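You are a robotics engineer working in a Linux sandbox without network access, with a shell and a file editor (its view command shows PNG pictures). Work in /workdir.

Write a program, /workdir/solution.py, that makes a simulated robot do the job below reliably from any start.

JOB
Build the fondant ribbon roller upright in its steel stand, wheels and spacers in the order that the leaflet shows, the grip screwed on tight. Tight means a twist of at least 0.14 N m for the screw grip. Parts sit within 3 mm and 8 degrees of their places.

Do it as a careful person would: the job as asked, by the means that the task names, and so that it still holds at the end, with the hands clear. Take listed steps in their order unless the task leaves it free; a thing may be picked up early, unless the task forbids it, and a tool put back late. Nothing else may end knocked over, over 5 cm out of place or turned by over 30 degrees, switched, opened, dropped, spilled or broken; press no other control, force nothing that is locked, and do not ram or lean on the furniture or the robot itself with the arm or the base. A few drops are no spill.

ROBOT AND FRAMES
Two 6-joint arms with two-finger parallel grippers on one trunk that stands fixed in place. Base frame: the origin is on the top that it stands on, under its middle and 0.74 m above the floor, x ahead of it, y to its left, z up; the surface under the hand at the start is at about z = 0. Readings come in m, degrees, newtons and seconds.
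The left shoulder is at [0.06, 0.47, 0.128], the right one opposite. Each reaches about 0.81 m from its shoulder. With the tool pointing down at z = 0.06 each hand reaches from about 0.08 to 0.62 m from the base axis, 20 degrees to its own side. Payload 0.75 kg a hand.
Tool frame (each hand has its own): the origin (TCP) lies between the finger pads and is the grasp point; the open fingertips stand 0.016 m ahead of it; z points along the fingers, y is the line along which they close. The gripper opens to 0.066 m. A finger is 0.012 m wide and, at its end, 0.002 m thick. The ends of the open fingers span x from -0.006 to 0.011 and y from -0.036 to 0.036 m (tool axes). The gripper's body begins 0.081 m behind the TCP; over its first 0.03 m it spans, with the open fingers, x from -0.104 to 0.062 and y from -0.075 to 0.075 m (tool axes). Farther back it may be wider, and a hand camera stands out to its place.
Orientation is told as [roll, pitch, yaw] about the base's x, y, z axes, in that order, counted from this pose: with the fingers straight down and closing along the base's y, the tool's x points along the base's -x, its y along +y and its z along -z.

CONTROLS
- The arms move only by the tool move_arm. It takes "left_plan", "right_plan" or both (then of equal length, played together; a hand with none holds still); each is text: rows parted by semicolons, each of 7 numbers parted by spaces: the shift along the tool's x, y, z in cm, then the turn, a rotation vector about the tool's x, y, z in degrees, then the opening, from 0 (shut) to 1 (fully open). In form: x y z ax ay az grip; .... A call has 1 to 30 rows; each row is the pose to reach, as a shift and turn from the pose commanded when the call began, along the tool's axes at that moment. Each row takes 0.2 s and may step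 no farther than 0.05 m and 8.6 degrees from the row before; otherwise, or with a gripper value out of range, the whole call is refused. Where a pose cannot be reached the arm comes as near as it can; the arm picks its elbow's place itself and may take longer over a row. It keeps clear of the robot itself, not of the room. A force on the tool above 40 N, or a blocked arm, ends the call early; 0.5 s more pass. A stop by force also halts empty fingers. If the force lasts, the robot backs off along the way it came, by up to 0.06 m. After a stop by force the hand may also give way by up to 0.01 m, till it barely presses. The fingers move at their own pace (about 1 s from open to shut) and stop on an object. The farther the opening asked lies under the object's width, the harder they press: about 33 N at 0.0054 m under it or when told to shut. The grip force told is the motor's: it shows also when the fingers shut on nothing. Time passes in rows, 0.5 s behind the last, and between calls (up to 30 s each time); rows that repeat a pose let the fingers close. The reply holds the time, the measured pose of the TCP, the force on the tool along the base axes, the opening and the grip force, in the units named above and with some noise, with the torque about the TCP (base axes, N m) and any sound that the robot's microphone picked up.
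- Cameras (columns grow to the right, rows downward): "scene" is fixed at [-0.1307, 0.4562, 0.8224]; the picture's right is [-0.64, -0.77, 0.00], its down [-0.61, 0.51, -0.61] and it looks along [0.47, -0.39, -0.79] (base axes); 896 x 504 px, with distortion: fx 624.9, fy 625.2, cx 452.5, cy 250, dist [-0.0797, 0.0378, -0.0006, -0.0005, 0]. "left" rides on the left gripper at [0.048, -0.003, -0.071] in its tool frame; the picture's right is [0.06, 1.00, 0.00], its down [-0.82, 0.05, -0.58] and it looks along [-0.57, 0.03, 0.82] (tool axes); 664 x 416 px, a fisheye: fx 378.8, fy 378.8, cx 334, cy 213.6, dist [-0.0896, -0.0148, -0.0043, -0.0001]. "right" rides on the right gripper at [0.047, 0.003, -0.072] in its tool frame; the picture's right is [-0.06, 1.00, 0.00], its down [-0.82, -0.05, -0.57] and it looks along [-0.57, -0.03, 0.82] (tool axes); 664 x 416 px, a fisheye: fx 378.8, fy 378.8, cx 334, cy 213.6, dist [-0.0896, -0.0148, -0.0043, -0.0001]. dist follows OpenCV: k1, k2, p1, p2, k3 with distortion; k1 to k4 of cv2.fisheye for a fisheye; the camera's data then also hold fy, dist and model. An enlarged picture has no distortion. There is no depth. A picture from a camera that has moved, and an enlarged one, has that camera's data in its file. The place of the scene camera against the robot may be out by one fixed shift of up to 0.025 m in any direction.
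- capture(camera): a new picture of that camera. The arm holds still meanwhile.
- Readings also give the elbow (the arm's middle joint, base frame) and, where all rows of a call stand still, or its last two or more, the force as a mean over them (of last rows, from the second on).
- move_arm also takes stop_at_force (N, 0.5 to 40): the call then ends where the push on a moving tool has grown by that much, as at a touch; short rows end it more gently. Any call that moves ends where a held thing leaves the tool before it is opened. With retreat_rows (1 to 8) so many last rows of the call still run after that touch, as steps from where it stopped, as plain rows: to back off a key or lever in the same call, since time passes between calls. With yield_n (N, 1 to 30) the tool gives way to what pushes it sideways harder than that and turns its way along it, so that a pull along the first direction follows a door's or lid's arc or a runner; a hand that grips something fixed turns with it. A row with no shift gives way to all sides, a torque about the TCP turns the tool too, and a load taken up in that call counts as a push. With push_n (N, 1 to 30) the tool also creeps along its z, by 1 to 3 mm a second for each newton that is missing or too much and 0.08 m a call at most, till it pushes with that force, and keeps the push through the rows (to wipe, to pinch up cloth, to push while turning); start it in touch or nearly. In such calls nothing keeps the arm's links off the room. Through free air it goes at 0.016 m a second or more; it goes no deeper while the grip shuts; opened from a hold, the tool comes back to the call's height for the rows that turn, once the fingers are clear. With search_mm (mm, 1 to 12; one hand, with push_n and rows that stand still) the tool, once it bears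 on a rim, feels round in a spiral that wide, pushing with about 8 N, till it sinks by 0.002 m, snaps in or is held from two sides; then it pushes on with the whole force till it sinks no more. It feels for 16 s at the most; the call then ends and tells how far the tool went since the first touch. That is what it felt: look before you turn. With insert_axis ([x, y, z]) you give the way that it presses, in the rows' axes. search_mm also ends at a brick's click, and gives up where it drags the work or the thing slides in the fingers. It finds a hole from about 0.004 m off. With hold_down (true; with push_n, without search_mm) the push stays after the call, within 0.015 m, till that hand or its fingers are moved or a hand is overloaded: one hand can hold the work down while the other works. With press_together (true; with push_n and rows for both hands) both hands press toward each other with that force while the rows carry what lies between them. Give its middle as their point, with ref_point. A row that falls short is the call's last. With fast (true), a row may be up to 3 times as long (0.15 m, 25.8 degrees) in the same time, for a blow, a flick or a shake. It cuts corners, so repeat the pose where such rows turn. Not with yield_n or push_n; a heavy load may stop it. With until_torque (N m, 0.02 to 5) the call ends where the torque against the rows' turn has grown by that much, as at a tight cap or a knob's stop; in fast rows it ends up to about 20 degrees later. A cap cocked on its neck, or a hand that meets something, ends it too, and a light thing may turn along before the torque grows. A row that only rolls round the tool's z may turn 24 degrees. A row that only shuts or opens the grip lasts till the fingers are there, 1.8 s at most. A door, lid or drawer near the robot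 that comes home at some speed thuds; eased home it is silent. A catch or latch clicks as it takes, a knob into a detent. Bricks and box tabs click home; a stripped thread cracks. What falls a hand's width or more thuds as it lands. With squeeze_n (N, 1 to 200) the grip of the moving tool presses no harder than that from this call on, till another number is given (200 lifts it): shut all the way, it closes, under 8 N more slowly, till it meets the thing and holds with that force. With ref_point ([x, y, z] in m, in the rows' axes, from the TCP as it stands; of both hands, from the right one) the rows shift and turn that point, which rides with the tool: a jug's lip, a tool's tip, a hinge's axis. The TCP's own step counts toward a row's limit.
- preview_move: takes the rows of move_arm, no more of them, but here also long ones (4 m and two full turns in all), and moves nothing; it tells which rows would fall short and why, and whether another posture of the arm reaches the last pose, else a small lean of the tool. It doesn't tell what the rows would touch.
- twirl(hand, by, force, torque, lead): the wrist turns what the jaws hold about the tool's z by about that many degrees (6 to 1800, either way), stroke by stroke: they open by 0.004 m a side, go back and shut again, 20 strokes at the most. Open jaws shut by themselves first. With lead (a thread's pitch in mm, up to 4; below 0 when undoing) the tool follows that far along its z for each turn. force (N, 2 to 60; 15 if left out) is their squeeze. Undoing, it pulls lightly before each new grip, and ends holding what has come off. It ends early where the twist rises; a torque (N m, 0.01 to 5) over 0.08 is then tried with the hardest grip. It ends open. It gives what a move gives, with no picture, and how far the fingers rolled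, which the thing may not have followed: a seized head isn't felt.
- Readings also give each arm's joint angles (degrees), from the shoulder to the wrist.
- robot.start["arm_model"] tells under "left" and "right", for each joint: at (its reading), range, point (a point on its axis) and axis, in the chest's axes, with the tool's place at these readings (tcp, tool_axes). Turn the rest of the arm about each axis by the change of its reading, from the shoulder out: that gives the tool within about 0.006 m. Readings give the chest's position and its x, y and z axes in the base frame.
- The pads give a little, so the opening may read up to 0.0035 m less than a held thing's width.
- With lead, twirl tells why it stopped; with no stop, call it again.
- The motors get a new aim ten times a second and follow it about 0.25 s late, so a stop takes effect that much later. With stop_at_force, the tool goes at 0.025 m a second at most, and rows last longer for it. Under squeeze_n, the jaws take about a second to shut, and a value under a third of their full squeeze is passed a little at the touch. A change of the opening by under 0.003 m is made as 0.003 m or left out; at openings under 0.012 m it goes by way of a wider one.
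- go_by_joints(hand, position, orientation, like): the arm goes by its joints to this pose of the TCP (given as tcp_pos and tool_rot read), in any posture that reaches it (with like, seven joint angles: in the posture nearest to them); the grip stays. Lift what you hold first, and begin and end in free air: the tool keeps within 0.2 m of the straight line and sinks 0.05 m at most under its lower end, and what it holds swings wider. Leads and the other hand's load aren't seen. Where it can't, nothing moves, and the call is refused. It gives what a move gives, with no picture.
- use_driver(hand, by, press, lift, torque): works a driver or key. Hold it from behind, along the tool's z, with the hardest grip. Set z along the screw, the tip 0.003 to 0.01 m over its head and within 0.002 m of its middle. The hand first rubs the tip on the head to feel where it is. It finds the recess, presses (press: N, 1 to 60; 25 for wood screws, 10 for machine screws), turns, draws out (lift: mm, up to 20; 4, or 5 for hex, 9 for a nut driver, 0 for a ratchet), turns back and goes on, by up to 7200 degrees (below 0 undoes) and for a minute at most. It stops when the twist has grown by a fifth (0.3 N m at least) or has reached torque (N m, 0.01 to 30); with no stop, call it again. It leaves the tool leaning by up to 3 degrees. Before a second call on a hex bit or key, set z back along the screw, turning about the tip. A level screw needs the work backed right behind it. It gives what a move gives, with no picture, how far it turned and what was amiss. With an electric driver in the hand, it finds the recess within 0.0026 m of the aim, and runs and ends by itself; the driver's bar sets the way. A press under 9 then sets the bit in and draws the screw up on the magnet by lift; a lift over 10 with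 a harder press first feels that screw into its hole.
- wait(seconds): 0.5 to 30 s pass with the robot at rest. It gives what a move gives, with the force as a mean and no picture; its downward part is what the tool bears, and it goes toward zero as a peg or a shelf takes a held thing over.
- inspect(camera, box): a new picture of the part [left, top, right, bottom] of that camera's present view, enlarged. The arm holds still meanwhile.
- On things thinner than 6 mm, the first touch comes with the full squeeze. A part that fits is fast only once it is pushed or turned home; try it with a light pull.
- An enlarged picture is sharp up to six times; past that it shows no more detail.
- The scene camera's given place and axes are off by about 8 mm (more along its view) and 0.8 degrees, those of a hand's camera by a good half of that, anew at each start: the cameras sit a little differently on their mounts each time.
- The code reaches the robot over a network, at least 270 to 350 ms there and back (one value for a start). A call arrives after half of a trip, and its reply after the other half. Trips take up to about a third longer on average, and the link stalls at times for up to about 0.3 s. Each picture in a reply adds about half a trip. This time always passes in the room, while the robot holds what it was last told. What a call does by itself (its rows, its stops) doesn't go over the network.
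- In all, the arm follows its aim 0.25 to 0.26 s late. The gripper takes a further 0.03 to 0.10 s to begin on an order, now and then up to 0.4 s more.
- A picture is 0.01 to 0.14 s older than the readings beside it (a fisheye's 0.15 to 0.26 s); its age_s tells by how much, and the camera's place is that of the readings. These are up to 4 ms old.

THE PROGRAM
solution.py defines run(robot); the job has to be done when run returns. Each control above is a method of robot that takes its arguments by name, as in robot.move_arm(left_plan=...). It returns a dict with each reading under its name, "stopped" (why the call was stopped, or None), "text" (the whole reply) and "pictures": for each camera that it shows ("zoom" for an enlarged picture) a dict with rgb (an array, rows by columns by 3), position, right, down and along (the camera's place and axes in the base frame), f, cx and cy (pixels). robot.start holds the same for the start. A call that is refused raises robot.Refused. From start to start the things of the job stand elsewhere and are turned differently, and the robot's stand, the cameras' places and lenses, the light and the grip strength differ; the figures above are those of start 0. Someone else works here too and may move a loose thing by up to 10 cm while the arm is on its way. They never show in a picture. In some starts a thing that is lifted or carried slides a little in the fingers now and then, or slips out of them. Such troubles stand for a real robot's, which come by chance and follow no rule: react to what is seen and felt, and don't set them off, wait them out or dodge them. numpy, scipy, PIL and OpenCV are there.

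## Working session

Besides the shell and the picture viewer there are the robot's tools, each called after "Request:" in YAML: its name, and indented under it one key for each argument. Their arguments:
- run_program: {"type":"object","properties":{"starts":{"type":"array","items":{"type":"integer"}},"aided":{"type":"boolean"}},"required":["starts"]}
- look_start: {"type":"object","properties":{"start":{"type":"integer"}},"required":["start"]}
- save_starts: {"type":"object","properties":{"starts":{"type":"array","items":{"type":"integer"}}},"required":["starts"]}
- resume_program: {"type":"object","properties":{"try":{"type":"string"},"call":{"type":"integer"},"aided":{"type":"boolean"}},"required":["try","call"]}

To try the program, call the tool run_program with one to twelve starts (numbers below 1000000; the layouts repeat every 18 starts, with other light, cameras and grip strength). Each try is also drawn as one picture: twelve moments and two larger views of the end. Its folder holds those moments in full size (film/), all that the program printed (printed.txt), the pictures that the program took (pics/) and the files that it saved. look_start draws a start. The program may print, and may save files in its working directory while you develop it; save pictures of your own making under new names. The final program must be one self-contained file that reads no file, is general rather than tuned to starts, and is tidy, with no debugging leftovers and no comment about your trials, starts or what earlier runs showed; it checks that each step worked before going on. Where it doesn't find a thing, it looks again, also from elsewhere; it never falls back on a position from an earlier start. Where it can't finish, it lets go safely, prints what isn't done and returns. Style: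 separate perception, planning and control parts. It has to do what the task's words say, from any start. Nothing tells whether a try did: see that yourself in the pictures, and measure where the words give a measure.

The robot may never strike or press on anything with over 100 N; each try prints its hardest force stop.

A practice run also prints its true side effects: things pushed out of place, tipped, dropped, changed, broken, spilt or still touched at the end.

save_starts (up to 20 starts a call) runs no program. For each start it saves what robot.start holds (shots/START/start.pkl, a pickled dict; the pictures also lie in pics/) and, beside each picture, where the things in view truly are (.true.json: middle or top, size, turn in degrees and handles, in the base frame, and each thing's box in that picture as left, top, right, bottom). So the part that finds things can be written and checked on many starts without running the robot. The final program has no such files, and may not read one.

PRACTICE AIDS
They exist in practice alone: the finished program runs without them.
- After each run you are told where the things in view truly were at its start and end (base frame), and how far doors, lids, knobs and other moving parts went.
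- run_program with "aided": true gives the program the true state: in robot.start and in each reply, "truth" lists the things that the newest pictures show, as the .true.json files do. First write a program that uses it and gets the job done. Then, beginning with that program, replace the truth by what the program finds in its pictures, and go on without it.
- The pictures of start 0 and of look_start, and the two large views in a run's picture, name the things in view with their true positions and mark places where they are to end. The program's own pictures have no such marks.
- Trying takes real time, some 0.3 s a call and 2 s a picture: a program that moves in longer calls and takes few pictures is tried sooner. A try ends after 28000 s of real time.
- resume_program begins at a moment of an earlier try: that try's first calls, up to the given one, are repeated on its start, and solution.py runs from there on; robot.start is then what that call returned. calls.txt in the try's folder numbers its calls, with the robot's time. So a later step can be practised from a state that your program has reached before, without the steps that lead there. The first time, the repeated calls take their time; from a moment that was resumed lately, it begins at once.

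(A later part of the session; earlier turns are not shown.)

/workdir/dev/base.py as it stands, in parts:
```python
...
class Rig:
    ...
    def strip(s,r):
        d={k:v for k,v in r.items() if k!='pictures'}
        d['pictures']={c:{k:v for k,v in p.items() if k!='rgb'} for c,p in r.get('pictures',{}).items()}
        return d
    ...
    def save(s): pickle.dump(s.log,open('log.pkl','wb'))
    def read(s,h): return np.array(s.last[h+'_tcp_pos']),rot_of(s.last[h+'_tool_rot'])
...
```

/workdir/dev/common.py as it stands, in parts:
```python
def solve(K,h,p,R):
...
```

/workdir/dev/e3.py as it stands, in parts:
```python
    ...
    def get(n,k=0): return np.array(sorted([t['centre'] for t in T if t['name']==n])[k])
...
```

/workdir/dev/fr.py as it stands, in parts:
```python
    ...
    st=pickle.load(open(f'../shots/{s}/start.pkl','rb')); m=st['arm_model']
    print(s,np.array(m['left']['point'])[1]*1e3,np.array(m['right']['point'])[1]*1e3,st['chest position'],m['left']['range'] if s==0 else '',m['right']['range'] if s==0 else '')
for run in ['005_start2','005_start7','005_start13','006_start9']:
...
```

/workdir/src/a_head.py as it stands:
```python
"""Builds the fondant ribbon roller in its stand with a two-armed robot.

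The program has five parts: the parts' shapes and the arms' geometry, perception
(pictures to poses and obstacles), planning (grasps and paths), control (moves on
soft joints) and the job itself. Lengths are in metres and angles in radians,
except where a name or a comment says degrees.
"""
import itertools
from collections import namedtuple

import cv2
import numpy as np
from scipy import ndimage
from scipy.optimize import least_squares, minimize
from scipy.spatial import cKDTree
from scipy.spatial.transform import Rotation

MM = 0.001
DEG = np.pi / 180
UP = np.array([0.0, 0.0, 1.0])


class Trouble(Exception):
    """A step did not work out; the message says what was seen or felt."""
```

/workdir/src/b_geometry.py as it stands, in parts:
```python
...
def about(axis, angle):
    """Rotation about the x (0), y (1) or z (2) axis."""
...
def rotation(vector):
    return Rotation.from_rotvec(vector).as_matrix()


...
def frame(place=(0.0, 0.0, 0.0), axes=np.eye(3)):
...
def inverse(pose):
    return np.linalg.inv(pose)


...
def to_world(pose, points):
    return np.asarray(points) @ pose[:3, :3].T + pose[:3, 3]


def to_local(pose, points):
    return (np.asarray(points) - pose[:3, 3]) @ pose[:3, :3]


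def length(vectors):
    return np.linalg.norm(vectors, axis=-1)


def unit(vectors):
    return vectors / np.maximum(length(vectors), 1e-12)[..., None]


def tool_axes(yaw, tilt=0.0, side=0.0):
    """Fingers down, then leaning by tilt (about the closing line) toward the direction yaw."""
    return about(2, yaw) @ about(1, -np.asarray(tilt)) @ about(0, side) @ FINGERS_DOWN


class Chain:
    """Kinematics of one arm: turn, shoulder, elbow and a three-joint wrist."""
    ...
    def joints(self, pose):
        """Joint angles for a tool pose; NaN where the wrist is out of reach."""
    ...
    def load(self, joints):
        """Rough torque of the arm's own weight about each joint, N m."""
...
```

```bash
cd /workdir/src; sed -i 's/from scipy.spatial import cKDTree/from scipy.spatial import ConvexHull, cKDTree/' a_head.py
cat > c_shapes.py <<'EOF'
# ----------------------------------------------------------------------------
# Shapes of the parts and of the gripper
# ----------------------------------------------------------------------------


class Solid:
    """A convex body, given by its corners."""

    def __init__(self, corners):
        self.corners = np.asarray(corners, float)
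        planes = ConvexHull(self.corners).equations
        self.planes = planes[np.unique(planes.round(6), axis=0, return_index=True)[1]]

    def distance(self, points):
        """How far points lie outside (at least); below zero inside."""
        return (points @ self.planes[:, :3].T + self.planes[:, 3]).max(-1)

    def hides(self, points, eye, margin):
        """Whether the body, grown by margin, lies between each point and the eye."""
        start = points @ self.planes[:, :3].T + self.planes[:, 3] - margin
        end = self.planes[:, :3] @ eye + self.planes[:, 3] - margin
        crossing = start / np.where(start == end, 1e-12, start - end)
        enter = np.where(start > 0, crossing, 0).max(-1)
        leave = np.where(end > 0, crossing, 1).min(-1)
        return (enter < leave) & ~np.any((start > 0) & (end > 0), axis=-1)


def block(x, y, z):
    """A box from its ranges in mm."""
    return Solid(np.array(list(itertools.product(x, y, z))) * MM)


def circle(radius, z, count):
    """Points on a level circle, and its direction at each."""
    angles = (np.arange(count) + 0.5) * 2 * np.pi / count
    spokes = np.stack([np.cos(angles), np.sin(angles), 0 * angles], 1)
    return spokes * radius + UP * z, np.cross(UP, spokes)


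def segment(start, end):
    """Points on a straight edge, and its direction at each."""
    count = max(1, int(length(end - start) / (2.5 * MM)))
    shares = (np.arange(count)[:, None] + 0.5) / count
    return start + shares * (end - start), np.tile(unit(end - start), (count, 1))


class Shape:
    """A part made of round and square pieces along its z axis; sizes are given in mm."""

    def __init__(self):
        self.solids, self.lines, self.cones = [], [], []

    def round(self, width, low, high, top_width=None):
        ends = [(width / 2 * MM, low * MM), ((top_width or width) / 2 * MM, high * MM)]
        self.solids.append(Solid(np.vstack([circle(r, z, 20)[0] for r, z in ends])))
        self.cones.append(ends)
        return self.mark_round(width, low).mark_round(top_width or width, high)

    def square(self, width, low, high):
        half = [-width / 2, width / 2]
        self.solids.append(block(half, half, [low, high]))
        for x, y in itertools.product(half, half):
            self.lines.append(segment(np.array([x, y, low]) * MM, np.array([x, y, high]) * MM))
        return self.mark_square(width, low).mark_square(width, high)

    def mark_round(self, width, z):
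        self.lines.append(circle(width / 2 * MM, z * MM, int(np.clip(1.3 * width, 24, 56))))
        return self

    def mark_square(self, width, z):
        corners = circle(width / np.sqrt(2) * MM, z * MM, 4)[0]
        self.lines += [segment(corners[k - 1], corners[k]) for k in range(4)]
        return self

    def edges(self, eye):
        """Points and directions of all creases, and of the outlines as seen from eye."""
        lines = list(self.lines)
        for (r0, z0), (r1, z1) in self.cones:
            slope = (r1 - r0) / (z1 - z0)
            grazing = (r0 + slope * (eye[2] - z0)) / max(np.hypot(eye[0], eye[1]), 1e-9)
            if abs(grazing) < 1 and z1 - z0 > 3 * MM:
                for side in (-1, 1):
                    spoke = about(2, np.arctan2(eye[1], eye[0]) + side * np.arccos(grazing))[:, 0]
                    lines.append(segment(spoke * r0 + UP * z0, spoke * r1 + UP * z1))
        return np.vstack([line[0] for line in lines]), np.vstack([line[1] for line in lines])

    def surface(self):
        """Points that stand for the part in clearance checks."""
        return np.vstack([line[0][::2] for line in self.lines]
                         + [circle(r0, z, 8)[0] for (r0, z0), (_, z1) in self.cones for z in np.arange(z0, z1, 5 * MM)])


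Kind = namedtuple("Kind", "name shape hue width height")  # the shape's origin is the middle of its underside

BORE = 13.6  # mm, across the mouth of every ring's hole
PEG_SEAT = 0.020  # height at which the rings lie on their peg boards


def wheel(name, hue, width, tooth=0.0):
    shape = Shape().round(26, 0, 6).round(width - 2 * tooth, 2.2, 3.8).mark_round(BORE, 6)
    return Kind(name, shape.mark_round(width, 3.8) if tooth else shape, hue, width * MM, 6 * MM)


def spacer(name, hue, width, height):
    return Kind(name, Shape().round(width, 0, height).mark_round(BORE, height), hue, width * MM, height * MM)


EDGE_WHEEL = wheel("edge wheel", None, 52)
STITCH_WHEEL = wheel("stitch wheel", 50, 48.6, tooth=2.7)
WAVY_WHEEL = wheel("wavy wheel", 23, 52)
WASHER = spacer("washer", None, 34, 4)
NARROW_SPACER = spacer("narrow spacer", 335, 28, 5)
MEDIUM_SPACER = spacer("medium spacer", 215, 28, 10)
WIDE_SPACER = spacer("wide spacer", 110, 28, 19)
RINGS = [EDGE_WHEEL, STITCH_WHEEL, WAVY_WHEEL, WASHER, NARROW_SPACER, MEDIUM_SPACER, WIDE_SPACER]

# The order that the leaflet shows, from the spindle's flange upward.
LEAFLET = [WASHER, EDGE_WHEEL, NARROW_SPACER, STITCH_WHEEL, MEDIUM_SPACER, STITCH_WHEEL,
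           NARROW_SPACER, EDGE_WHEEL, WIDE_SPACER, WAVY_WHEEL, WASHER]


def gripper_solids(gap):
    """The two fingers at this opening, in the tool frame."""
    finger = np.array([[-6, 0, 16], [11, 0, 16], [-6, 3, 16], [11, 3, 16],
                       [-22, 1, -60], [26, 1, -60], [-22, 42, -60], [26, 42, -60]]) * MM + [0, gap / 2, 0]
    return [Solid(finger), Solid(finger * [1, -1, 1])]


EOF
cat > d_view.py <<'EOF'
# ----------------------------------------------------------------------------
# Perception: pictures, and fitting shapes to their edges
# ----------------------------------------------------------------------------


def picture_pose(picture):
    """The camera's pose as the robot reads it."""
    u, _, vt = np.linalg.svd(np.array([picture["right"], picture["down"], picture["along"]], float).T)
    return frame(picture["position"], u @ vt)


class View:
    """A picture of a hand's fisheye camera; its pose follows the arm's calibration."""

    def __init__(self, picture, calibration, gap):
        self.rgb = np.ascontiguousarray(picture["rgb"][..., :3])
        self.focal = np.array([picture["f"], picture.get("fy", picture["f"])], float)
        self.centre = np.array([picture["cx"], picture["cy"]], float)
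        self.bending = np.r_[np.array(picture["dist"][:4], float)[::-1], 1.0]
        self.calibration = calibration
        self.joints = calibration.chain.joints(picture_pose(picture) @ inverse(calibration.mount))
        self.fingers = gripper_solids(gap)
        self.place()

    def place(self):
        self.tool = self.calibration.tool(self.joints)
        self.pose = self.tool @ self.calibration.true_mount()
        self.eye = self.pose[:3, 3]

    def lens(self, local):
        """Pixels of points given in the camera's own frame."""
        across = np.maximum(np.hypot(local[..., 0], local[..., 1]), 1e-9)
        angle = np.minimum(np.arctan2(across, local[..., 2]), 1.3)
        return local[..., :2] * (angle * np.polyval(self.bending, angle**2) / across)[..., None] * self.focal + self.centre

    def project(self, points):
        return self.lens(to_local(self.pose, points))

    def rays(self, pixels):
        plane = (np.asarray(pixels, float) - self.centre) / self.focal
        bent = angle = np.maximum(length(plane), 1e-9)
        for _ in range(12):
            angle = np.minimum(bent / np.polyval(self.bending, angle**2), 1.3)
        local = np.concatenate([plane * (np.sin(angle) / bent)[..., None], np.cos(angle)[..., None]], -1)
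        return local @ self.pose[:3, :3].T

    def at_height(self, pixels, z):
        rays = self.rays(pixels)
        return self.eye + rays * ((z - self.eye[2]) / rays[..., 2])[..., None]

    def sample(self, image, points, how=cv2.INTER_LINEAR):
        """Values of an image of this view at a two-dimensional array of points."""
        pixels = self.project(points).astype(np.float32)
        return cv2.remap(image, pixels[..., 0], pixels[..., 1], how)

    def sees(self, points, margin=1.5 * MM):
        """Whether points lie in the picture and clear of the hand's own fingers."""
        pixels = self.project(points)
        seen = np.all((pixels > 3) & (pixels < np.array(self.rgb.shape[1::-1]) - 4), axis=-1)
        for solid in self.fingers:
            seen &= ~solid.hides(to_local(self.tool, points), to_local(self.tool, self.eye), margin)
        return seen

    def clear_mask(self, margin=4 * MM):
        """1 for the pixels that show the room and not the fingers."""
        rows, columns = self.rgb.shape[:2]
        pixels = np.stack(np.meshgrid(np.arange(0, columns, 4) + 1.5, np.arange(0, rows, 4) + 1.5), -1)
        clear = self.sees(self.eye + 0.3 * self.rays(pixels), margin).astype(np.uint8)
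        return cv2.resize(clear, (columns, rows), interpolation=cv2.INTER_NEAREST)


def tint(rgb, hue):
    """How much each pixel looks like a hue in degrees (None: white or light grey), 0 to 1."""
    hsv = cv2.cvtColor(cv2.GaussianBlur(rgb, (0, 0), 0.7).astype(np.float32) / 255, cv2.COLOR_RGB2HSV)
    if hue is None:
        return np.clip((0.40 - hsv[..., 1]) / 0.1, 0, 1) * np.clip((hsv[..., 2] - 0.25) / 0.1, 0, 1)
    allowed = 20 if hue < 70 else 36
    off = np.abs((hsv[..., 0] - hue + 180) % 360 - 180)
    return (np.clip((allowed - off) / 8, 0, 1) * np.clip((hsv[..., 1] - 0.22) / 0.12, 0, 1)
            * np.clip((hsv[..., 1] * hsv[..., 2] - 0.035) / 0.03, 0, 1))


Fit = namedtuple("Fit", "pose support count")  # support: how well the count edge points in view were met, 0 to 1


def freedom(shift, turn=(0, 0, 0), axes=np.eye(3)):
    """The ways in which a fit may move a shape: typical shifts (mm) and turns (degrees) along given axes."""
    ways = [np.r_[axes[:, k] * shift[k] * MM, 0, 0, 0] for k in range(3) if shift[k]]
    return np.array(ways + [np.r_[0, 0, 0, axes[:, k] * turn[k] * DEG] for k in range(3) if turn[k]])


class EdgeSearch:
    """The picture edges found beside each visible edge point of a shape, up to reach away."""

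    STEPS = 61
    NOISE = 0.05  # steps in log brightness below this are grain
    CLEAR = 0.15  # and from this on they are plain edges

    def __init__(self, shape, pose, views, reach, others):
        found = [self.beside(shape, pose, view, reach, others) for view in views]
        self.points, self.normals, self.pixel, self.offsets, self.strength = (np.concatenate(part) for part in zip(*found))
        self.reach = reach

    def beside(self, shape, pose, view, reach, others):
        points, directions = shape.edges(to_local(pose, view.eye))
        points, directions = to_world(pose, points), directions @ pose[:3, :3].T
        seen = view.sees(points)
        for other, place, margin in [(shape, pose, -0.15 * MM)] + [(*other, 1.5 * MM) for other in others]:
            for solid in other.solids:
                seen &= ~solid.hides(to_local(place, points), to_local(place, view.eye), margin)
        points, directions = points[seen], directions[seen]
        sight = unit(points - view.eye)
        normals = unit(np.cross(directions, sight))
        pixel = length(points - view.eye) / view.focal[0]
        steps = np.linspace(-reach, reach, self.STEPS)
        if not len(points):
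            return points, normals, pixel, np.zeros((0, self.STEPS)), np.zeros((0, self.STEPS))
        image = cv2.GaussianBlur(np.log(view.rgb.astype(np.float32) + 25), (0, 0), 0.6)
        across, along = (normals * pixel[:, None])[:, None], (np.cross(sight, normals) * pixel[:, None])[:, None]
        line = points[:, None] + steps[None, :, None] * normals[:, None]
        change = sum(view.sample(image, line + k * along + across, cv2.INTER_CUBIC)
                     - view.sample(image, line + k * along - across, cv2.INTER_CUBIC) for k in (-1.5, 0, 1.5))
        change = length(change) / (3 * np.sqrt(3))
        before, after = np.roll(change, 1, 1), np.roll(change, -1, 1)
        peak = (change > before) & (change >= after) & (np.abs(steps) < reach)
        offsets = steps + (steps[1] - steps[0]) * peak * (before - after) / np.minimum(2 * (before + after - 2 * change), -1e-9)
        excess = np.maximum(change - self.NOISE / 2, 0)
        return points, normals, pixel, offsets, peak * excess**2 / (excess**2 + (self.CLEAR / 2)**2)

    def best_of(self, moves, blur):
        """Scores of many trial moves (rows: each edge point's shift along its normal)."""
        steps = np.linspace(-self.reach, self.reach, self.STEPS)
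        near = (self.strength[:, None, :] * np.exp(-0.5 * ((steps[:, None] - steps) / blur)**2)).max(-1)
        index = np.clip(np.rint((moves + self.reach) / (steps[1] - steps[0])), 0, self.STEPS - 1).astype(int)
        return near[np.arange(len(near)), index].sum(-1)

    def pull(self, move, blur):
        """Where the edges near the moved points lie, and how strong they are."""
        width = np.maximum(blur, 0.8 * self.pixel)[:, None]
        weight = self.strength * np.exp(-0.5 * ((self.offsets - move[:, None]) / width)**2)
        total = weight.sum(1)
        return (weight * self.offsets).sum(1) / (total + 1e-12), weight.max(1), width[:, 0]


def fit_shape(shape, pose, views, ways, others=()):
    """Moves a shape, by up to about twice the given ways, until its edges lie on those of the pictures."""
    amount, start = np.zeros(len(ways)), pose
    size = max(length(solid.corners).max() for solid in shape.solids)
    reach = 2.2 * max(length(ways[:, :3]).max(), length(ways[:, 3:]).max() * size / 2) + MM
    for wide in (True, False, False):
        search = EdgeSearch(shape, pose, views, reach, others)
        if len(search.points) < 12:
            return Fit(start, 0.0, len(search.points))
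        effect = np.hstack([search.normals, np.cross(search.points - pose[:3, 3], search.normals)]) @ ways.T
        step, blur = np.zeros(len(ways)), max(reach / 12, 0.3 * MM)
        if wide:
            trials = np.random.default_rng(0).uniform(-2, 2, (800 * len(ways), len(ways)))
            scores = search.best_of(trials @ effect.T, blur)
            step = trials[np.argmax(scores * (1 - 0.01 * np.sum(trials**2, 1)))]
        for narrowing in (1.5, 1.2, 1, 1, 0.8, 0.7, 0.7):
            target, strength, width = search.pull(effect @ step, blur * narrowing)
            weight = strength / (strength + 0.2) / (2 * width)**2
            step = np.linalg.solve(effect.T * weight @ effect + np.eye(len(ways)), effect.T * weight @ target - amount)
        amount = amount + step
        twist = amount @ ways
        pose = frame(start[:3, 3] + twist[:3], rotation(twist[3:]) @ start[:3, :3])
        reach = max(2.5 * MM, 4 * search.pixel.max())
    return Fit(pose, float(strength.mean()), len(strength))


EOF
cat > e_rings.py <<'EOF'
# ----------------------------------------------------------------------------
# Perception: finding the rings
# ----------------------------------------------------------------------------

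WORK_AREA = np.array([[-0.15, -0.55], [0.70, 0.55]])  # corners of the part of the top that is searched


def level_grid(low, high, z, step):
    x, y = np.meshgrid(np.arange(low[0], high[0], step), np.arange(low[1], high[1], step), indexing="ij")
    return np.stack([x, y, np.full_like(x, z)], -1)


def band_mean(image, inner, outer, twist=None):
    """Mean over a ring-shaped band (radii in pixels) round each pixel, weighted by twist(2 x bearing)."""
    span = np.arange(-int(outer) - 1, int(outer) + 2)
    radius = np.hypot(span[:, None], span)
    band = np.clip(radius - inner + 0.5, 0, 1) * np.clip(outer - radius + 0.5, 0, 1)
    weight = 1 if twist is None else twist(2 * np.arctan2(span, span[:, None]))
    return cv2.filter2D(image, -1, (band * weight / band.sum()).astype(np.float32))


class PlanView:
    """A view redrawn as if from straight above, one pixel a millimetre, true at one height."""

    def __init__(self, view, z):
        radius = 1.2 * (view.eye[2] - z)
        self.points = level_grid(np.maximum(view.eye[:2] - radius, WORK_AREA[0]),
                                 np.minimum(view.eye[:2] + radius, WORK_AREA[1]), z, MM)
        self.rgb = view.sample(view.rgb, self.points)
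        self.valid = view.sample(view.clear_mask(), self.points, cv2.INTER_NEAREST).astype(np.float32)
        self.valid *= length(self.points[..., :2] - view.eye[:2]) < radius
        image = cv2.GaussianBlur(np.log(self.rgb.astype(np.float32) + 25), (0, 0), 0.7)
        dx, dy = np.gradient(image, axis=(0, 1))
        xx, yy, xy = (dx * dx).mean(-1), (dy * dy).mean(-1), (dx * dy).mean(-1)
        self.lean = [self.valid * part / (xx + yy + 0.03**2) for part in (xx - yy, 2 * xy)]

    def roundness(self, radius):
        """How well edges run round each pixel at this radius in mm, up to 1."""
        return sum(band_mean(lean, radius - 1.2, radius + 1.2, twist) for lean, twist in zip(self.lean, (np.cos, np.sin)))


Sighting = namedtuple("Sighting", "kind pixel score")  # pixel: where the middle of the ring's underside appears


def spot_rings(view, seat, kinds=RINGS):
    """The rings in a view that lie flat at about the height seat."""
    plan = PlanView(view, seat + 5 * MM)
    hole, guesses = plan.roundness(BORE / 2), []
    for kind in kinds:
        radius = kind.width / 2 / MM * (view.eye[2] - seat - 5 * MM) / (view.eye[2] - seat - kind.height)
        colour = tint(plan.rgb, kind.hue) * plan.valid
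        rim = plan.roundness(radius) if kind.hue is None else 1 - band_mean(colour, radius + 2, radius + 5)
        score = np.clip(hole, 0, 1) * np.clip(rim, 0, 1) * band_mean(colour, 9, radius - 3)**3
        for i, j in np.argwhere((score == ndimage.maximum_filter(score, 21)) & (score > 0.12)):
            guesses.append((score[i, j], kind, view.at_height(view.project(plan.points[i, j]), seat + kind.height)))
    sightings, taken = [], []
    for score, kind, top in sorted(guesses, key=lambda guess: -guess[0])[:24]:
        if all(length(top - other) > 0.025 for other in taken):
            fit = fit_shape(kind.shape, frame(top - UP * kind.height), [view], freedom((1.5, 1.5, 0)))
            if fit.support > 0.3 and fit.count > 50:
                taken.append(top)
                sightings.append(Sighting(kind, view.project(fit.pose[:3, 3]), score))
    return sightings


EOF
cat > f_calib.py <<'EOF'
# ----------------------------------------------------------------------------
# Perception: where the hands truly are
# ----------------------------------------------------------------------------


class Calibration:
    """How one arm's joints and camera differ from their readings.

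    The errors are: an offset for each joint, its bending under the arm's weight
    (per N m), and a shift and a turn of the camera on its mount.
    """

    SPREAD = np.r_[np.array([1.5, 2, 2, 3, 3, 3, 1e-3, 0.1, 0.1, 1, 1, 1e-3]) * DEG, [3 * MM] * 3, [0.4 * DEG] * 3]

    def __init__(self, chain, mount):
        self.chain, self.mount = chain, mount
        self.errors = np.zeros(len(self.SPREAD))

    def true_joints(self, joints):
        return joints + self.errors[:6] + self.errors[6:12] * self.chain.load(joints)

    def read_joints(self, true_joints):
        return true_joints - self.errors[:6] - self.errors[6:12] * self.chain.load(true_joints - self.errors[:6])

    def tool(self, joints):
        """The tool's true pose at these joint readings."""
        return self.chain.pose(self.true_joints(joints))

    def true_mount(self):
        return self.mount @ frame(self.errors[12:15], rotation(self.errors[15:]))


class Landmark:
    """A ring on its peg, with the views and pixels at which it was seen."""

    def __init__(self, kind, place):
        self.kind, self.place, self.seen = kind, place, []


class Surveyor:
    """Calibrates both arms and locates the rings, by making all sightings of the rings agree."""

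    PIXEL_NOISE = 0.3

    def __init__(self, calibrations):
        self.calibrations, self.landmarks, self.views = calibrations, [], []

    def add(self, view):
        self.views.append(view)
        sightings = spot_rings(view, PEG_SEAT)
        places = [view.at_height(sighting.pixel, PEG_SEAT) for sighting in sightings]
        shift = self.common_shift(sightings, places)
        for sighting, place in zip(sightings, places):
            landmark = self.nearest(sighting.kind, place + shift, 0.025)
            if landmark is None:
                landmark = Landmark(sighting.kind, place + shift)
                self.landmarks.append(landmark)
            landmark.seen.append((view, sighting.pixel))
        if sightings:
            self.adjust()

    def nearest(self, kind, place, within):
        near = [mark for mark in self.landmarks if mark.kind is kind and length(mark.place - place) < within]
        return min(near, key=lambda mark: length(mark.place - place), default=None)

    def common_shift(self, sightings, places):
        """The shift that lays most of a view's rings onto known ones; a small one is preferred."""
        def agreement(shift):
            hits = sum(self.nearest(s.kind, place + shift, 0.015) is not None for s, place in zip(sightings, places))
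            return hits - length(shift) / 0.06

        shifts = [mark.place - place for s, place in zip(sightings, places) for mark in self.landmarks if mark.kind is s.kind]
        return max([np.zeros(3)] + shifts, key=agreement)

    def misses(self, marks):
        """For each sighting of these landmarks, how far from it the landmark should appear, in pixels."""
        for calibration in self.calibrations:
            seen = [(mark.place, view, pixel) for mark in marks for view, pixel in mark.seen if view.calibration is calibration]
            if seen:
                places, views, pixels = zip(*seen)
                cameras = calibration.tool(np.array([view.joints for view in views])) @ calibration.true_mount()
                local = np.einsum("ni,nij->nj", np.array(places) - cameras[:, :3, 3], cameras[:, :3, :3])
                yield views[0].lens(local) - np.array(pixels)

    def adjust(self):
        split = len(Calibration.SPREAD) * len(self.calibrations)
        marks = self.landmarks

        def residuals(values):
            for calibration, share in zip(self.calibrations, np.split(values[:split], len(self.calibrations))):
                calibration.errors = share * Calibration.SPREAD
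            for mark, place in zip(marks, values[split:].reshape(-1, 2)):
                mark.place = np.r_[place * MM, PEG_SEAT]
            misses = np.vstack(list(self.misses(marks))) / self.PIXEL_NOISE
            softened = misses / (1 + np.sum(misses**2, 1, keepdims=True) / 2)**0.25
            return np.r_[softened.ravel(), values[:split]]

        start = np.concatenate([c.errors / c.SPREAD for c in self.calibrations] + [mark.place[:2] / MM for mark in marks])
        residuals(least_squares(residuals, start, method="lm", max_nfev=25 * len(start), ftol=1e-4).x)
        for view in self.views:
            view.place()


EOF
cd ../dev; cat > lib.py <<'EOF'
import glob,pickle,json,sys,time
_src=''.join(open(f).read() for f in sorted(glob.glob('/workdir/src/[a-y]_*.py')))
open('/tmp/_all.py','w').write(_src); exec(compile(_src,'/tmp/_all.py','exec'))
from PIL import Image
np.set_printoptions(linewidth=220,suppress=True,precision=2)
cv2.setNumThreads(1)
def loadpic(path):
    p=json.load(open(path[:-4]+'.json')); p['rgb']=np.array(Image.open(path).convert('RGB')); return p
def readpose(d,h): return frame(d[h+'_tcp_pos'],Rotation.from_euler('xyz',d[h+'_tool_rot'],degrees=True).as_matrix()@FINGERS_DOWN)
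def things(T): return T['things'] if isinstance(T,dict) else T
def draw(view,shape,pose,img,scale=1,col=(255,0,0),others=()):
    s=EdgeSearch(shape,pose,[view],.002,others)
    for u,v in (view.project(s.points)+.5)*scale-.5: cv2.circle(img,(int(round(u)),int(round(v))),1 if scale>2 else 0,col,-1)
def mont(ims,cols,out):
    h=max(i.shape[0] for i in ims); w=max(i.shape[1] for i in ims); M=np.zeros((h*((len(ims)+cols-1)//cols),w*cols,3),np.uint8)
    for k,i in enumerate(ims): M[k//cols*h:k//cols*h+i.shape[0],k%cols*w:k%cols*w+i.shape[1]]=i
    Image.fromarray(M).save(out)
EOF
cat > t2.py <<'EOF'
exec(open('lib.py').read())
run='/workdir/runs/'+sys.argv[1]; L=pickle.load(open(run+'/log.pkl','rb')); st=L[0][2]
cal={h:Calibration(Chain([.06,.47*s,.128]),inverse(readpose(st,h))@picture_pose(st['pictures'][h])) for h,s in (('left',1),('right',-1))}
S=Surveyor(list(cal.values())); ims=[]; t=time.time()
for h in cal:
    for f in sorted(glob.glob(run+f'/pics/*_{h}.png'))[0:24:2]:
        v=View(loadpic(f),cal[h],.066); S.add(v)
print('time',time.time()-t)
T=things(st['truth'])
for m in S.landmarks:
    d=[np.array(t['centre'][:2])-m.place[:2] for t in T if t['name']==m.kind.name]; d=min(d,key=length) if d else 0
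    print(m.kind.name,len(m.seen),m.place*1e3,d*1e3,np.vstack(list(S.misses([m]))).std(0))
for c in cal.values(): print(c.errors[:12]/DEG,c.errors[12:15]*1e3,c.errors[15:]/DEG)
for v in S.views[::2]:
    im=v.rgb.copy(); im[v.clear_mask(0)==0,2]=128
    for m in S.landmarks:
        if any(w is v for w,p in m.seen): draw(v,m.kind.shape,frame(m.place),im)
    ims.append(im)
mont(ims,3,'/workdir/pics/m1.png')
EOF
python t2.py 005_start2
```

```text
time 20.398096323013306
stitch wheel 9 [286.92 269.12  20.  ] [ 0.08 -0.12] [0.58 0.31]
edge wheel 14 [382.82 191.87  20.  ] [0.18 0.13] [0.22 0.22]
washer 12 [372.61 -26.82  20.  ] [-1.61 -0.18] [0.23 0.52]
medium spacer 11 [306.74 -23.26  20.  ] [-1.74  0.26] [0.27 0.44]
wide spacer 6 [369.16 -88.66  20.  ] [-1.16 -0.34] [0.13 0.25]
narrow spacer 12 [303.29 -85.04  20.  ] [-1.29  0.04] [0.41 0.94]
edge wheel 12 [293.21 185.46  20.  ] [-0.21 -0.46] [0.28 0.25]
wavy wheel 8 [376.68 275.77  20.  ] [ 0.32 -0.77] [0.23 0.2 ]
narrow spacer 3 [306.07 434.66  20.  ] [  -4.07 -519.66] [2.51 1.67]
wide spacer 3 [236.01 420.41  20.  ] [ 131.99 -509.41] [0.79 1.41]
medium spacer 5 [371.2  433.68  20.  ] [ -66.2  -456.68] [3.4 3.1]
wide spacer 4 [302.45 367.07  20.  ] [  65.55 -456.07] [0.24 2.03]
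stitch wheel 4 [465.81 282.45  20.  ] [ 0.19 -0.45] [0.47 0.19]
medium spacer 3 [234.71 360.83  20.  ] [  70.29 -383.83] [4.67 1.14]
washer 11 [240.91 -19.32  20.  ] [-0.91  0.32] [0.45 0.25]
narrow spacer 10 [237.51 -81.28  20.  ] [-1.51  0.28] [0.45 0.21]
wavy wheel 1 [ 257.08 -267.5    20.  ] [119.92 542.5 ] [0. 0.]
narrow spacer 1 [371.3  384.96  20.  ] [ -69.3  -469.96] [0. 0.]
[-0.28  0.04 -0.12  1.26 -0.26  0.56  0.    0.04 -0.02 -0.36  0.53 -0.  ] [-4.67 -2.76 -6.84] [-0.32 -0.3  -0.12]
[ 0.21 -0.17  0.35 -0.41 -1.09  0.27  0.    0.03 -0.02 -0.07 -0.15  0.  ] [-2.63  1.37  7.85] [-0.07  0.13  0.15]
```

View /workdir/pics/m1.png

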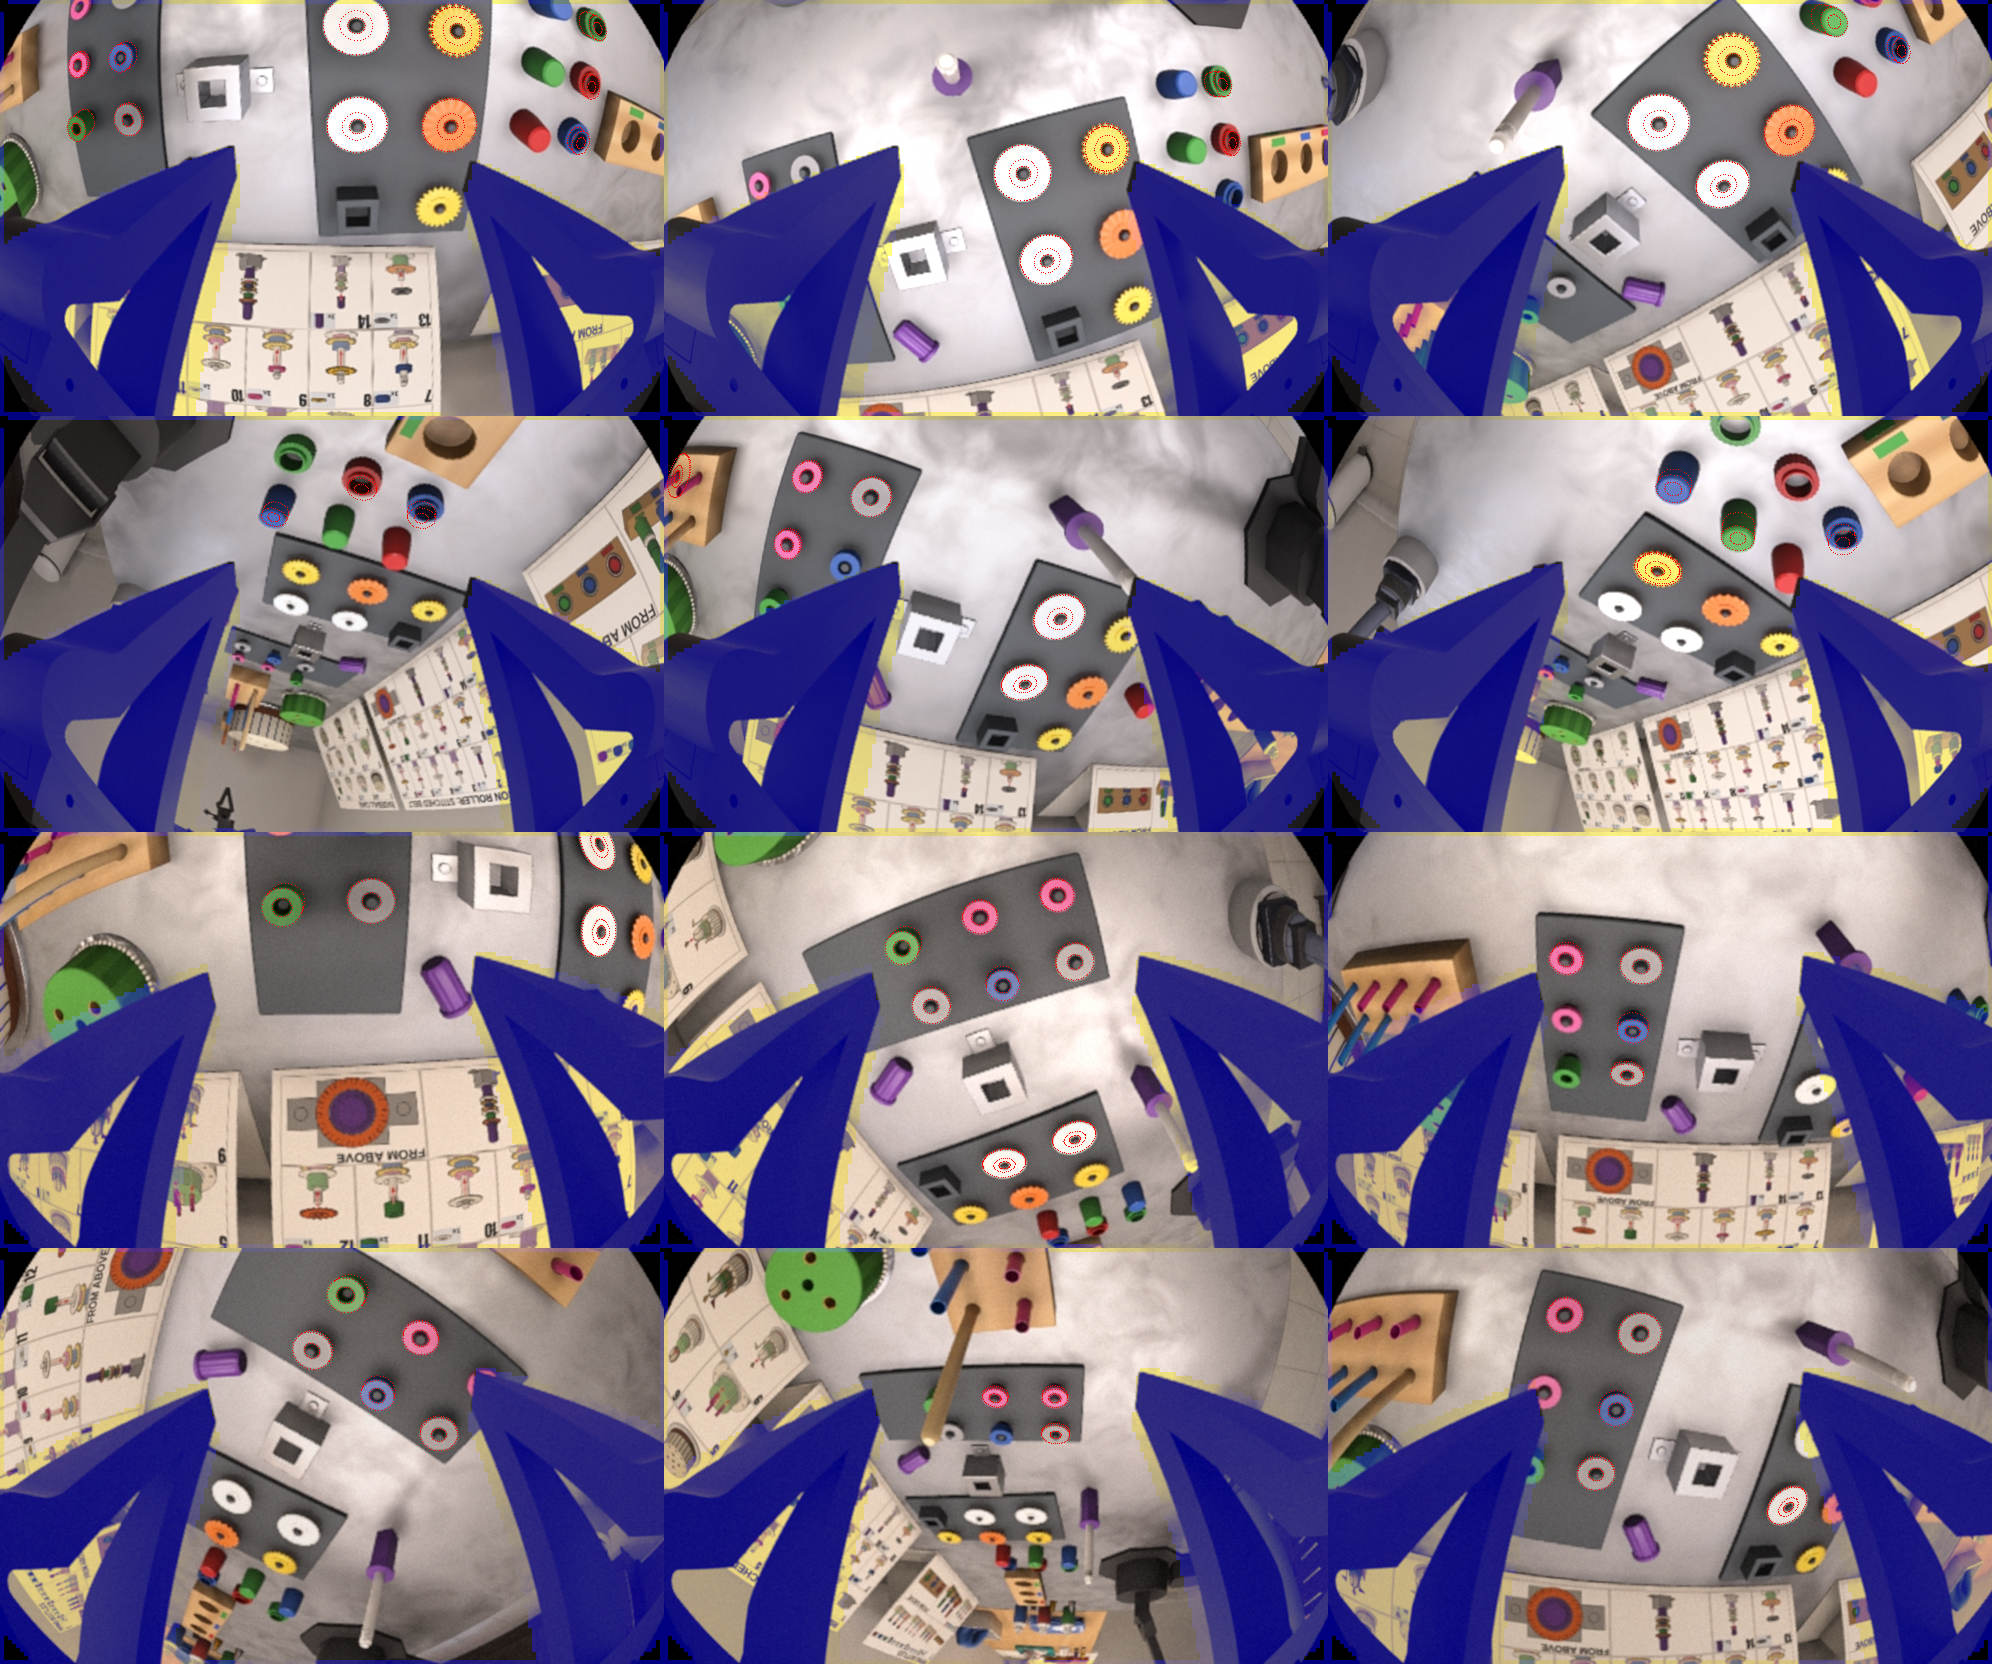

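```bash
cd /workdir/dev; sed -i 's/\[3 \* MM\] \* 3, \[0.4 \* DEG\] \* 3/[5 * MM] * 3, [0.4 * DEG] * 3/' ../src/f_calib.py
cat > st.py <<'EOF'
exec(open('lib.py').read())
st=pickle.load(open('/workdir/shots/0/start.pkl','rb')); pic=st['pictures']['left']
mount=inverse(readpose(st,'left'))@picture_pose(pic)
names=[k.name for k in RINGS]; lay=[]; s=None
for l in open('/workdir/truths.txt'):
    if l.startswith('---'): lay.append([]); continue
    n=l.split('[')[0].strip()
    if n in names: lay[-1].append(eval('['+l.split('[')[1])[:2]+[.02])
lay=[np.array(l) for l in lay if len(l)==11]; print(len(lay)); lay=[lay[k] for k in np.argsort([l[:,1].mean() for l in lay])][::3]
print([l.mean(0)[:2] for l in lay])
C=Chain([.06,.47,.128]); cal=Calibration(C,mount); V=View(pic,cal,.066); mask=V.clear_mask()
SIGHT=np.array([-np.sin(27*DEG),0,np.cos(27*DEG)])
def stations(S,F):
    out=[]
    for dx,dy,yaw,tilt,side in S:
        aim=F+[dx,dy,0]; R=tool_axes(yaw*DEG,tilt*DEG,side*DEG); d=R@SIGHT
        p=aim-d*(0.33/max(-d[2],.6))-R@mount[:3,3]; p[2]=max(p[2],.245); p[0]=min(p[0],.42)
        for k in range(30):
            P=np.array([frame(p+R[:,1]*s,R) for s in (-.022,.022)]); q=C.joints(P)
            if C.allowed(q).all() and (q[:,2]>30*DEG).all() and np.hypot(*p[:2])>.2: out+=list(q); break
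            p[:2]+=unit(np.array([.25,.42])-p[:2])*.012
    return np.array(out)
def pix(q,P):
    cam=cal.tool(q)@cal.true_mount(); loc=np.einsum('vni,vij->vnj',P[None]-cam[:,None,:3,3],cam[:,:3,:3]); return V.lens(loc),cam[:,:3,3]
def vis(q,P,m=0,ang=1.2):
    u,eye=pix(q,P); ok=(u>3).all(-1)&(u<[660,412]).all(-1); ui=np.clip(u.astype(int),0,[663,415])
    return ok&(cv2.erode(mask,np.ones((m,m),np.uint8)) if m else mask)[ui[...,1],ui[...,0]].astype(bool)&(length(P[None,:,:2]-eye[:,None,:2])<ang*eye[:,None,2])
tips=np.array([[.01,.034,.016],[.01,-.034,.016]])
def score(S,show=False):
    tot=[];cov=[]
    for l in lay:
        F=l.mean(0); seen=[]; G=level_grid([-.06,F[1]-.32],[.56,F[1]+.32],.05,.03).reshape(-1,3); cnt=0
        for sg in (1,-1):
            m=[1,sg,1]; P=l*m; cal.errors[:]=0; q=stations(S,F*m)
            if len(q)<4: return 99
            v=vis(q,P,25); cnt=cnt+vis(q,G*m,0,1.5)[::2].sum(0)
            W=C.joints(np.array([frame(p+UP*z,tool_axes(y*DEG,10*DEG)) for p in P[np.argsort(-P[:,1])[:7:2]] for z,y in ((.01,-60),(.01,10),(.15,-30))])); W=W[C.allowed(W)]
            if not len(W): continue
            def f(x):
                cal.errors=x[:18]*cal.SPREAD; u,_=pix(q,P+np.c_[x[18:].reshape(-1,2),np.zeros(11)]*MM)
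                T=cal.tool(W); T2=cal.tool(W)@cal.true_mount()
                return np.r_[u[v].ravel()/.4,V.lens(to_local(cal.true_mount(),tips)).ravel()/1.],np.c_[T[:,:3,3]/MM-np.r_[x[18:].reshape(-1,2).mean(0),0],T[:,:2,2]/DEG].ravel()
            a0,b0=f(np.zeros(40)); J=[f(e*1e-3) for e in np.eye(40)]; A=np.array([(a-a0)*1e3 for a,b in J]).T; B=np.array([(b-b0)*1e3 for a,b in J]).T
            Cv=np.linalg.inv(A.T@A+np.diag([1]*18+[1e-2]*22)); tot.append(np.sqrt(np.einsum('ij,jk,ik->i',B,Cv,B).reshape(-1,5).mean(0)))
        k=np.hypot(G[:,0],G[:,1])>.12; cov.append([np.mean(cnt[k]<n) for n in (1,2,3)])
    tot=np.array(tot); cov=np.mean(cov,0)
    if show: print(tot.mean(0),tot.max(0),cov)
    return length(tot).mean()+3*cov[0]+2*cov[1]+cov[2]
S=np.array([[0,.12,-60,-20,0],[0,-.1,-70,0,15],[.1,.05,0,-10,-15],[-.15,.1,-140,-10,15],[0,0,20,-25,25],[0,-.05,-60,15,-10]],float)
best=score(S,True); rng=np.random.default_rng(int(sys.argv[1])); t=time.time()
lo=[-.3,-.25,-170,-35,-25]; hi=[.2,.25,70,20,25]
while time.time()-t<200:
    T=S.copy(); k=rng.integers(len(S)); T[k]=np.clip(T[k]+rng.normal(size=5)*[.05,.05,25,10,10]*(rng.random(5)<.6),lo,hi); s=score(T)
    if s<best: best,S=s,T
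print(best,S.round(2).tolist()); score(S,True)
EOF
export OMP_NUM_THREADS=1 OPENBLAS_NUM_THREADS=1; python st.py 0 & python st.py 1; wait
```

```text
18
[array([ 0.34, -0.11]), array([0.25, 0.01]), array([0.26, 0.06]), array([0.3 , 0.07]), array([0.23, 0.11]), array([0.33, 0.12])]
[1.29 1.47 1.15 0.15 0.19] [1.85 1.87 1.5  0.2  0.24] [0.07 0.18 0.33]
1.2920508743729853 [[0.19, -0.07, -133.88, -3.83, 1.33], [-0.01, -0.14, -60.67, -5.18, 10.48], [-0.01, 0.1, 33.36, -35.0, -11.74], [-0.07, -0.21, -157.15, -1.69, 25.0], [0.19, 0.15, -86.64, 6.51, -9.21], [-0.09, -0.11, -21.41, 20.0, -4.54]]
[0.92 0.61 0.53 0.06 0.08] [1.25 0.75 0.61 0.08 0.1 ] [0.   0.01 0.05]
18
[array([ 0.34, -0.11]), array([0.25, 0.01]), array([0.26, 0.06]), array([0.3 , 0.07]), array([0.23, 0.11]), array([0.33, 0.12])]
[1.29 1.47 1.15 0.15 0.19] [1.85 1.87 1.5  0.2  0.24] [0.07 0.18 0.33]
1.295969094434521 [[0.03, 0.21, -81.16, -16.35, -10.85], [-0.02, -0.1, -82.04, -15.78, 18.43], [0.01, 0.1, 9.5, 4.18, -6.91], [0.0, -0.09, -110.23, 7.41, 4.28], [0.0, -0.15, 40.71, -27.78, -1.14], [0.12, 0.11, -102.06, 20.0, -13.89]]
[0.92 0.62 0.49 0.06 0.08] [1.25 0.77 0.57 0.07 0.1 ] [0.   0.   0.06]
```

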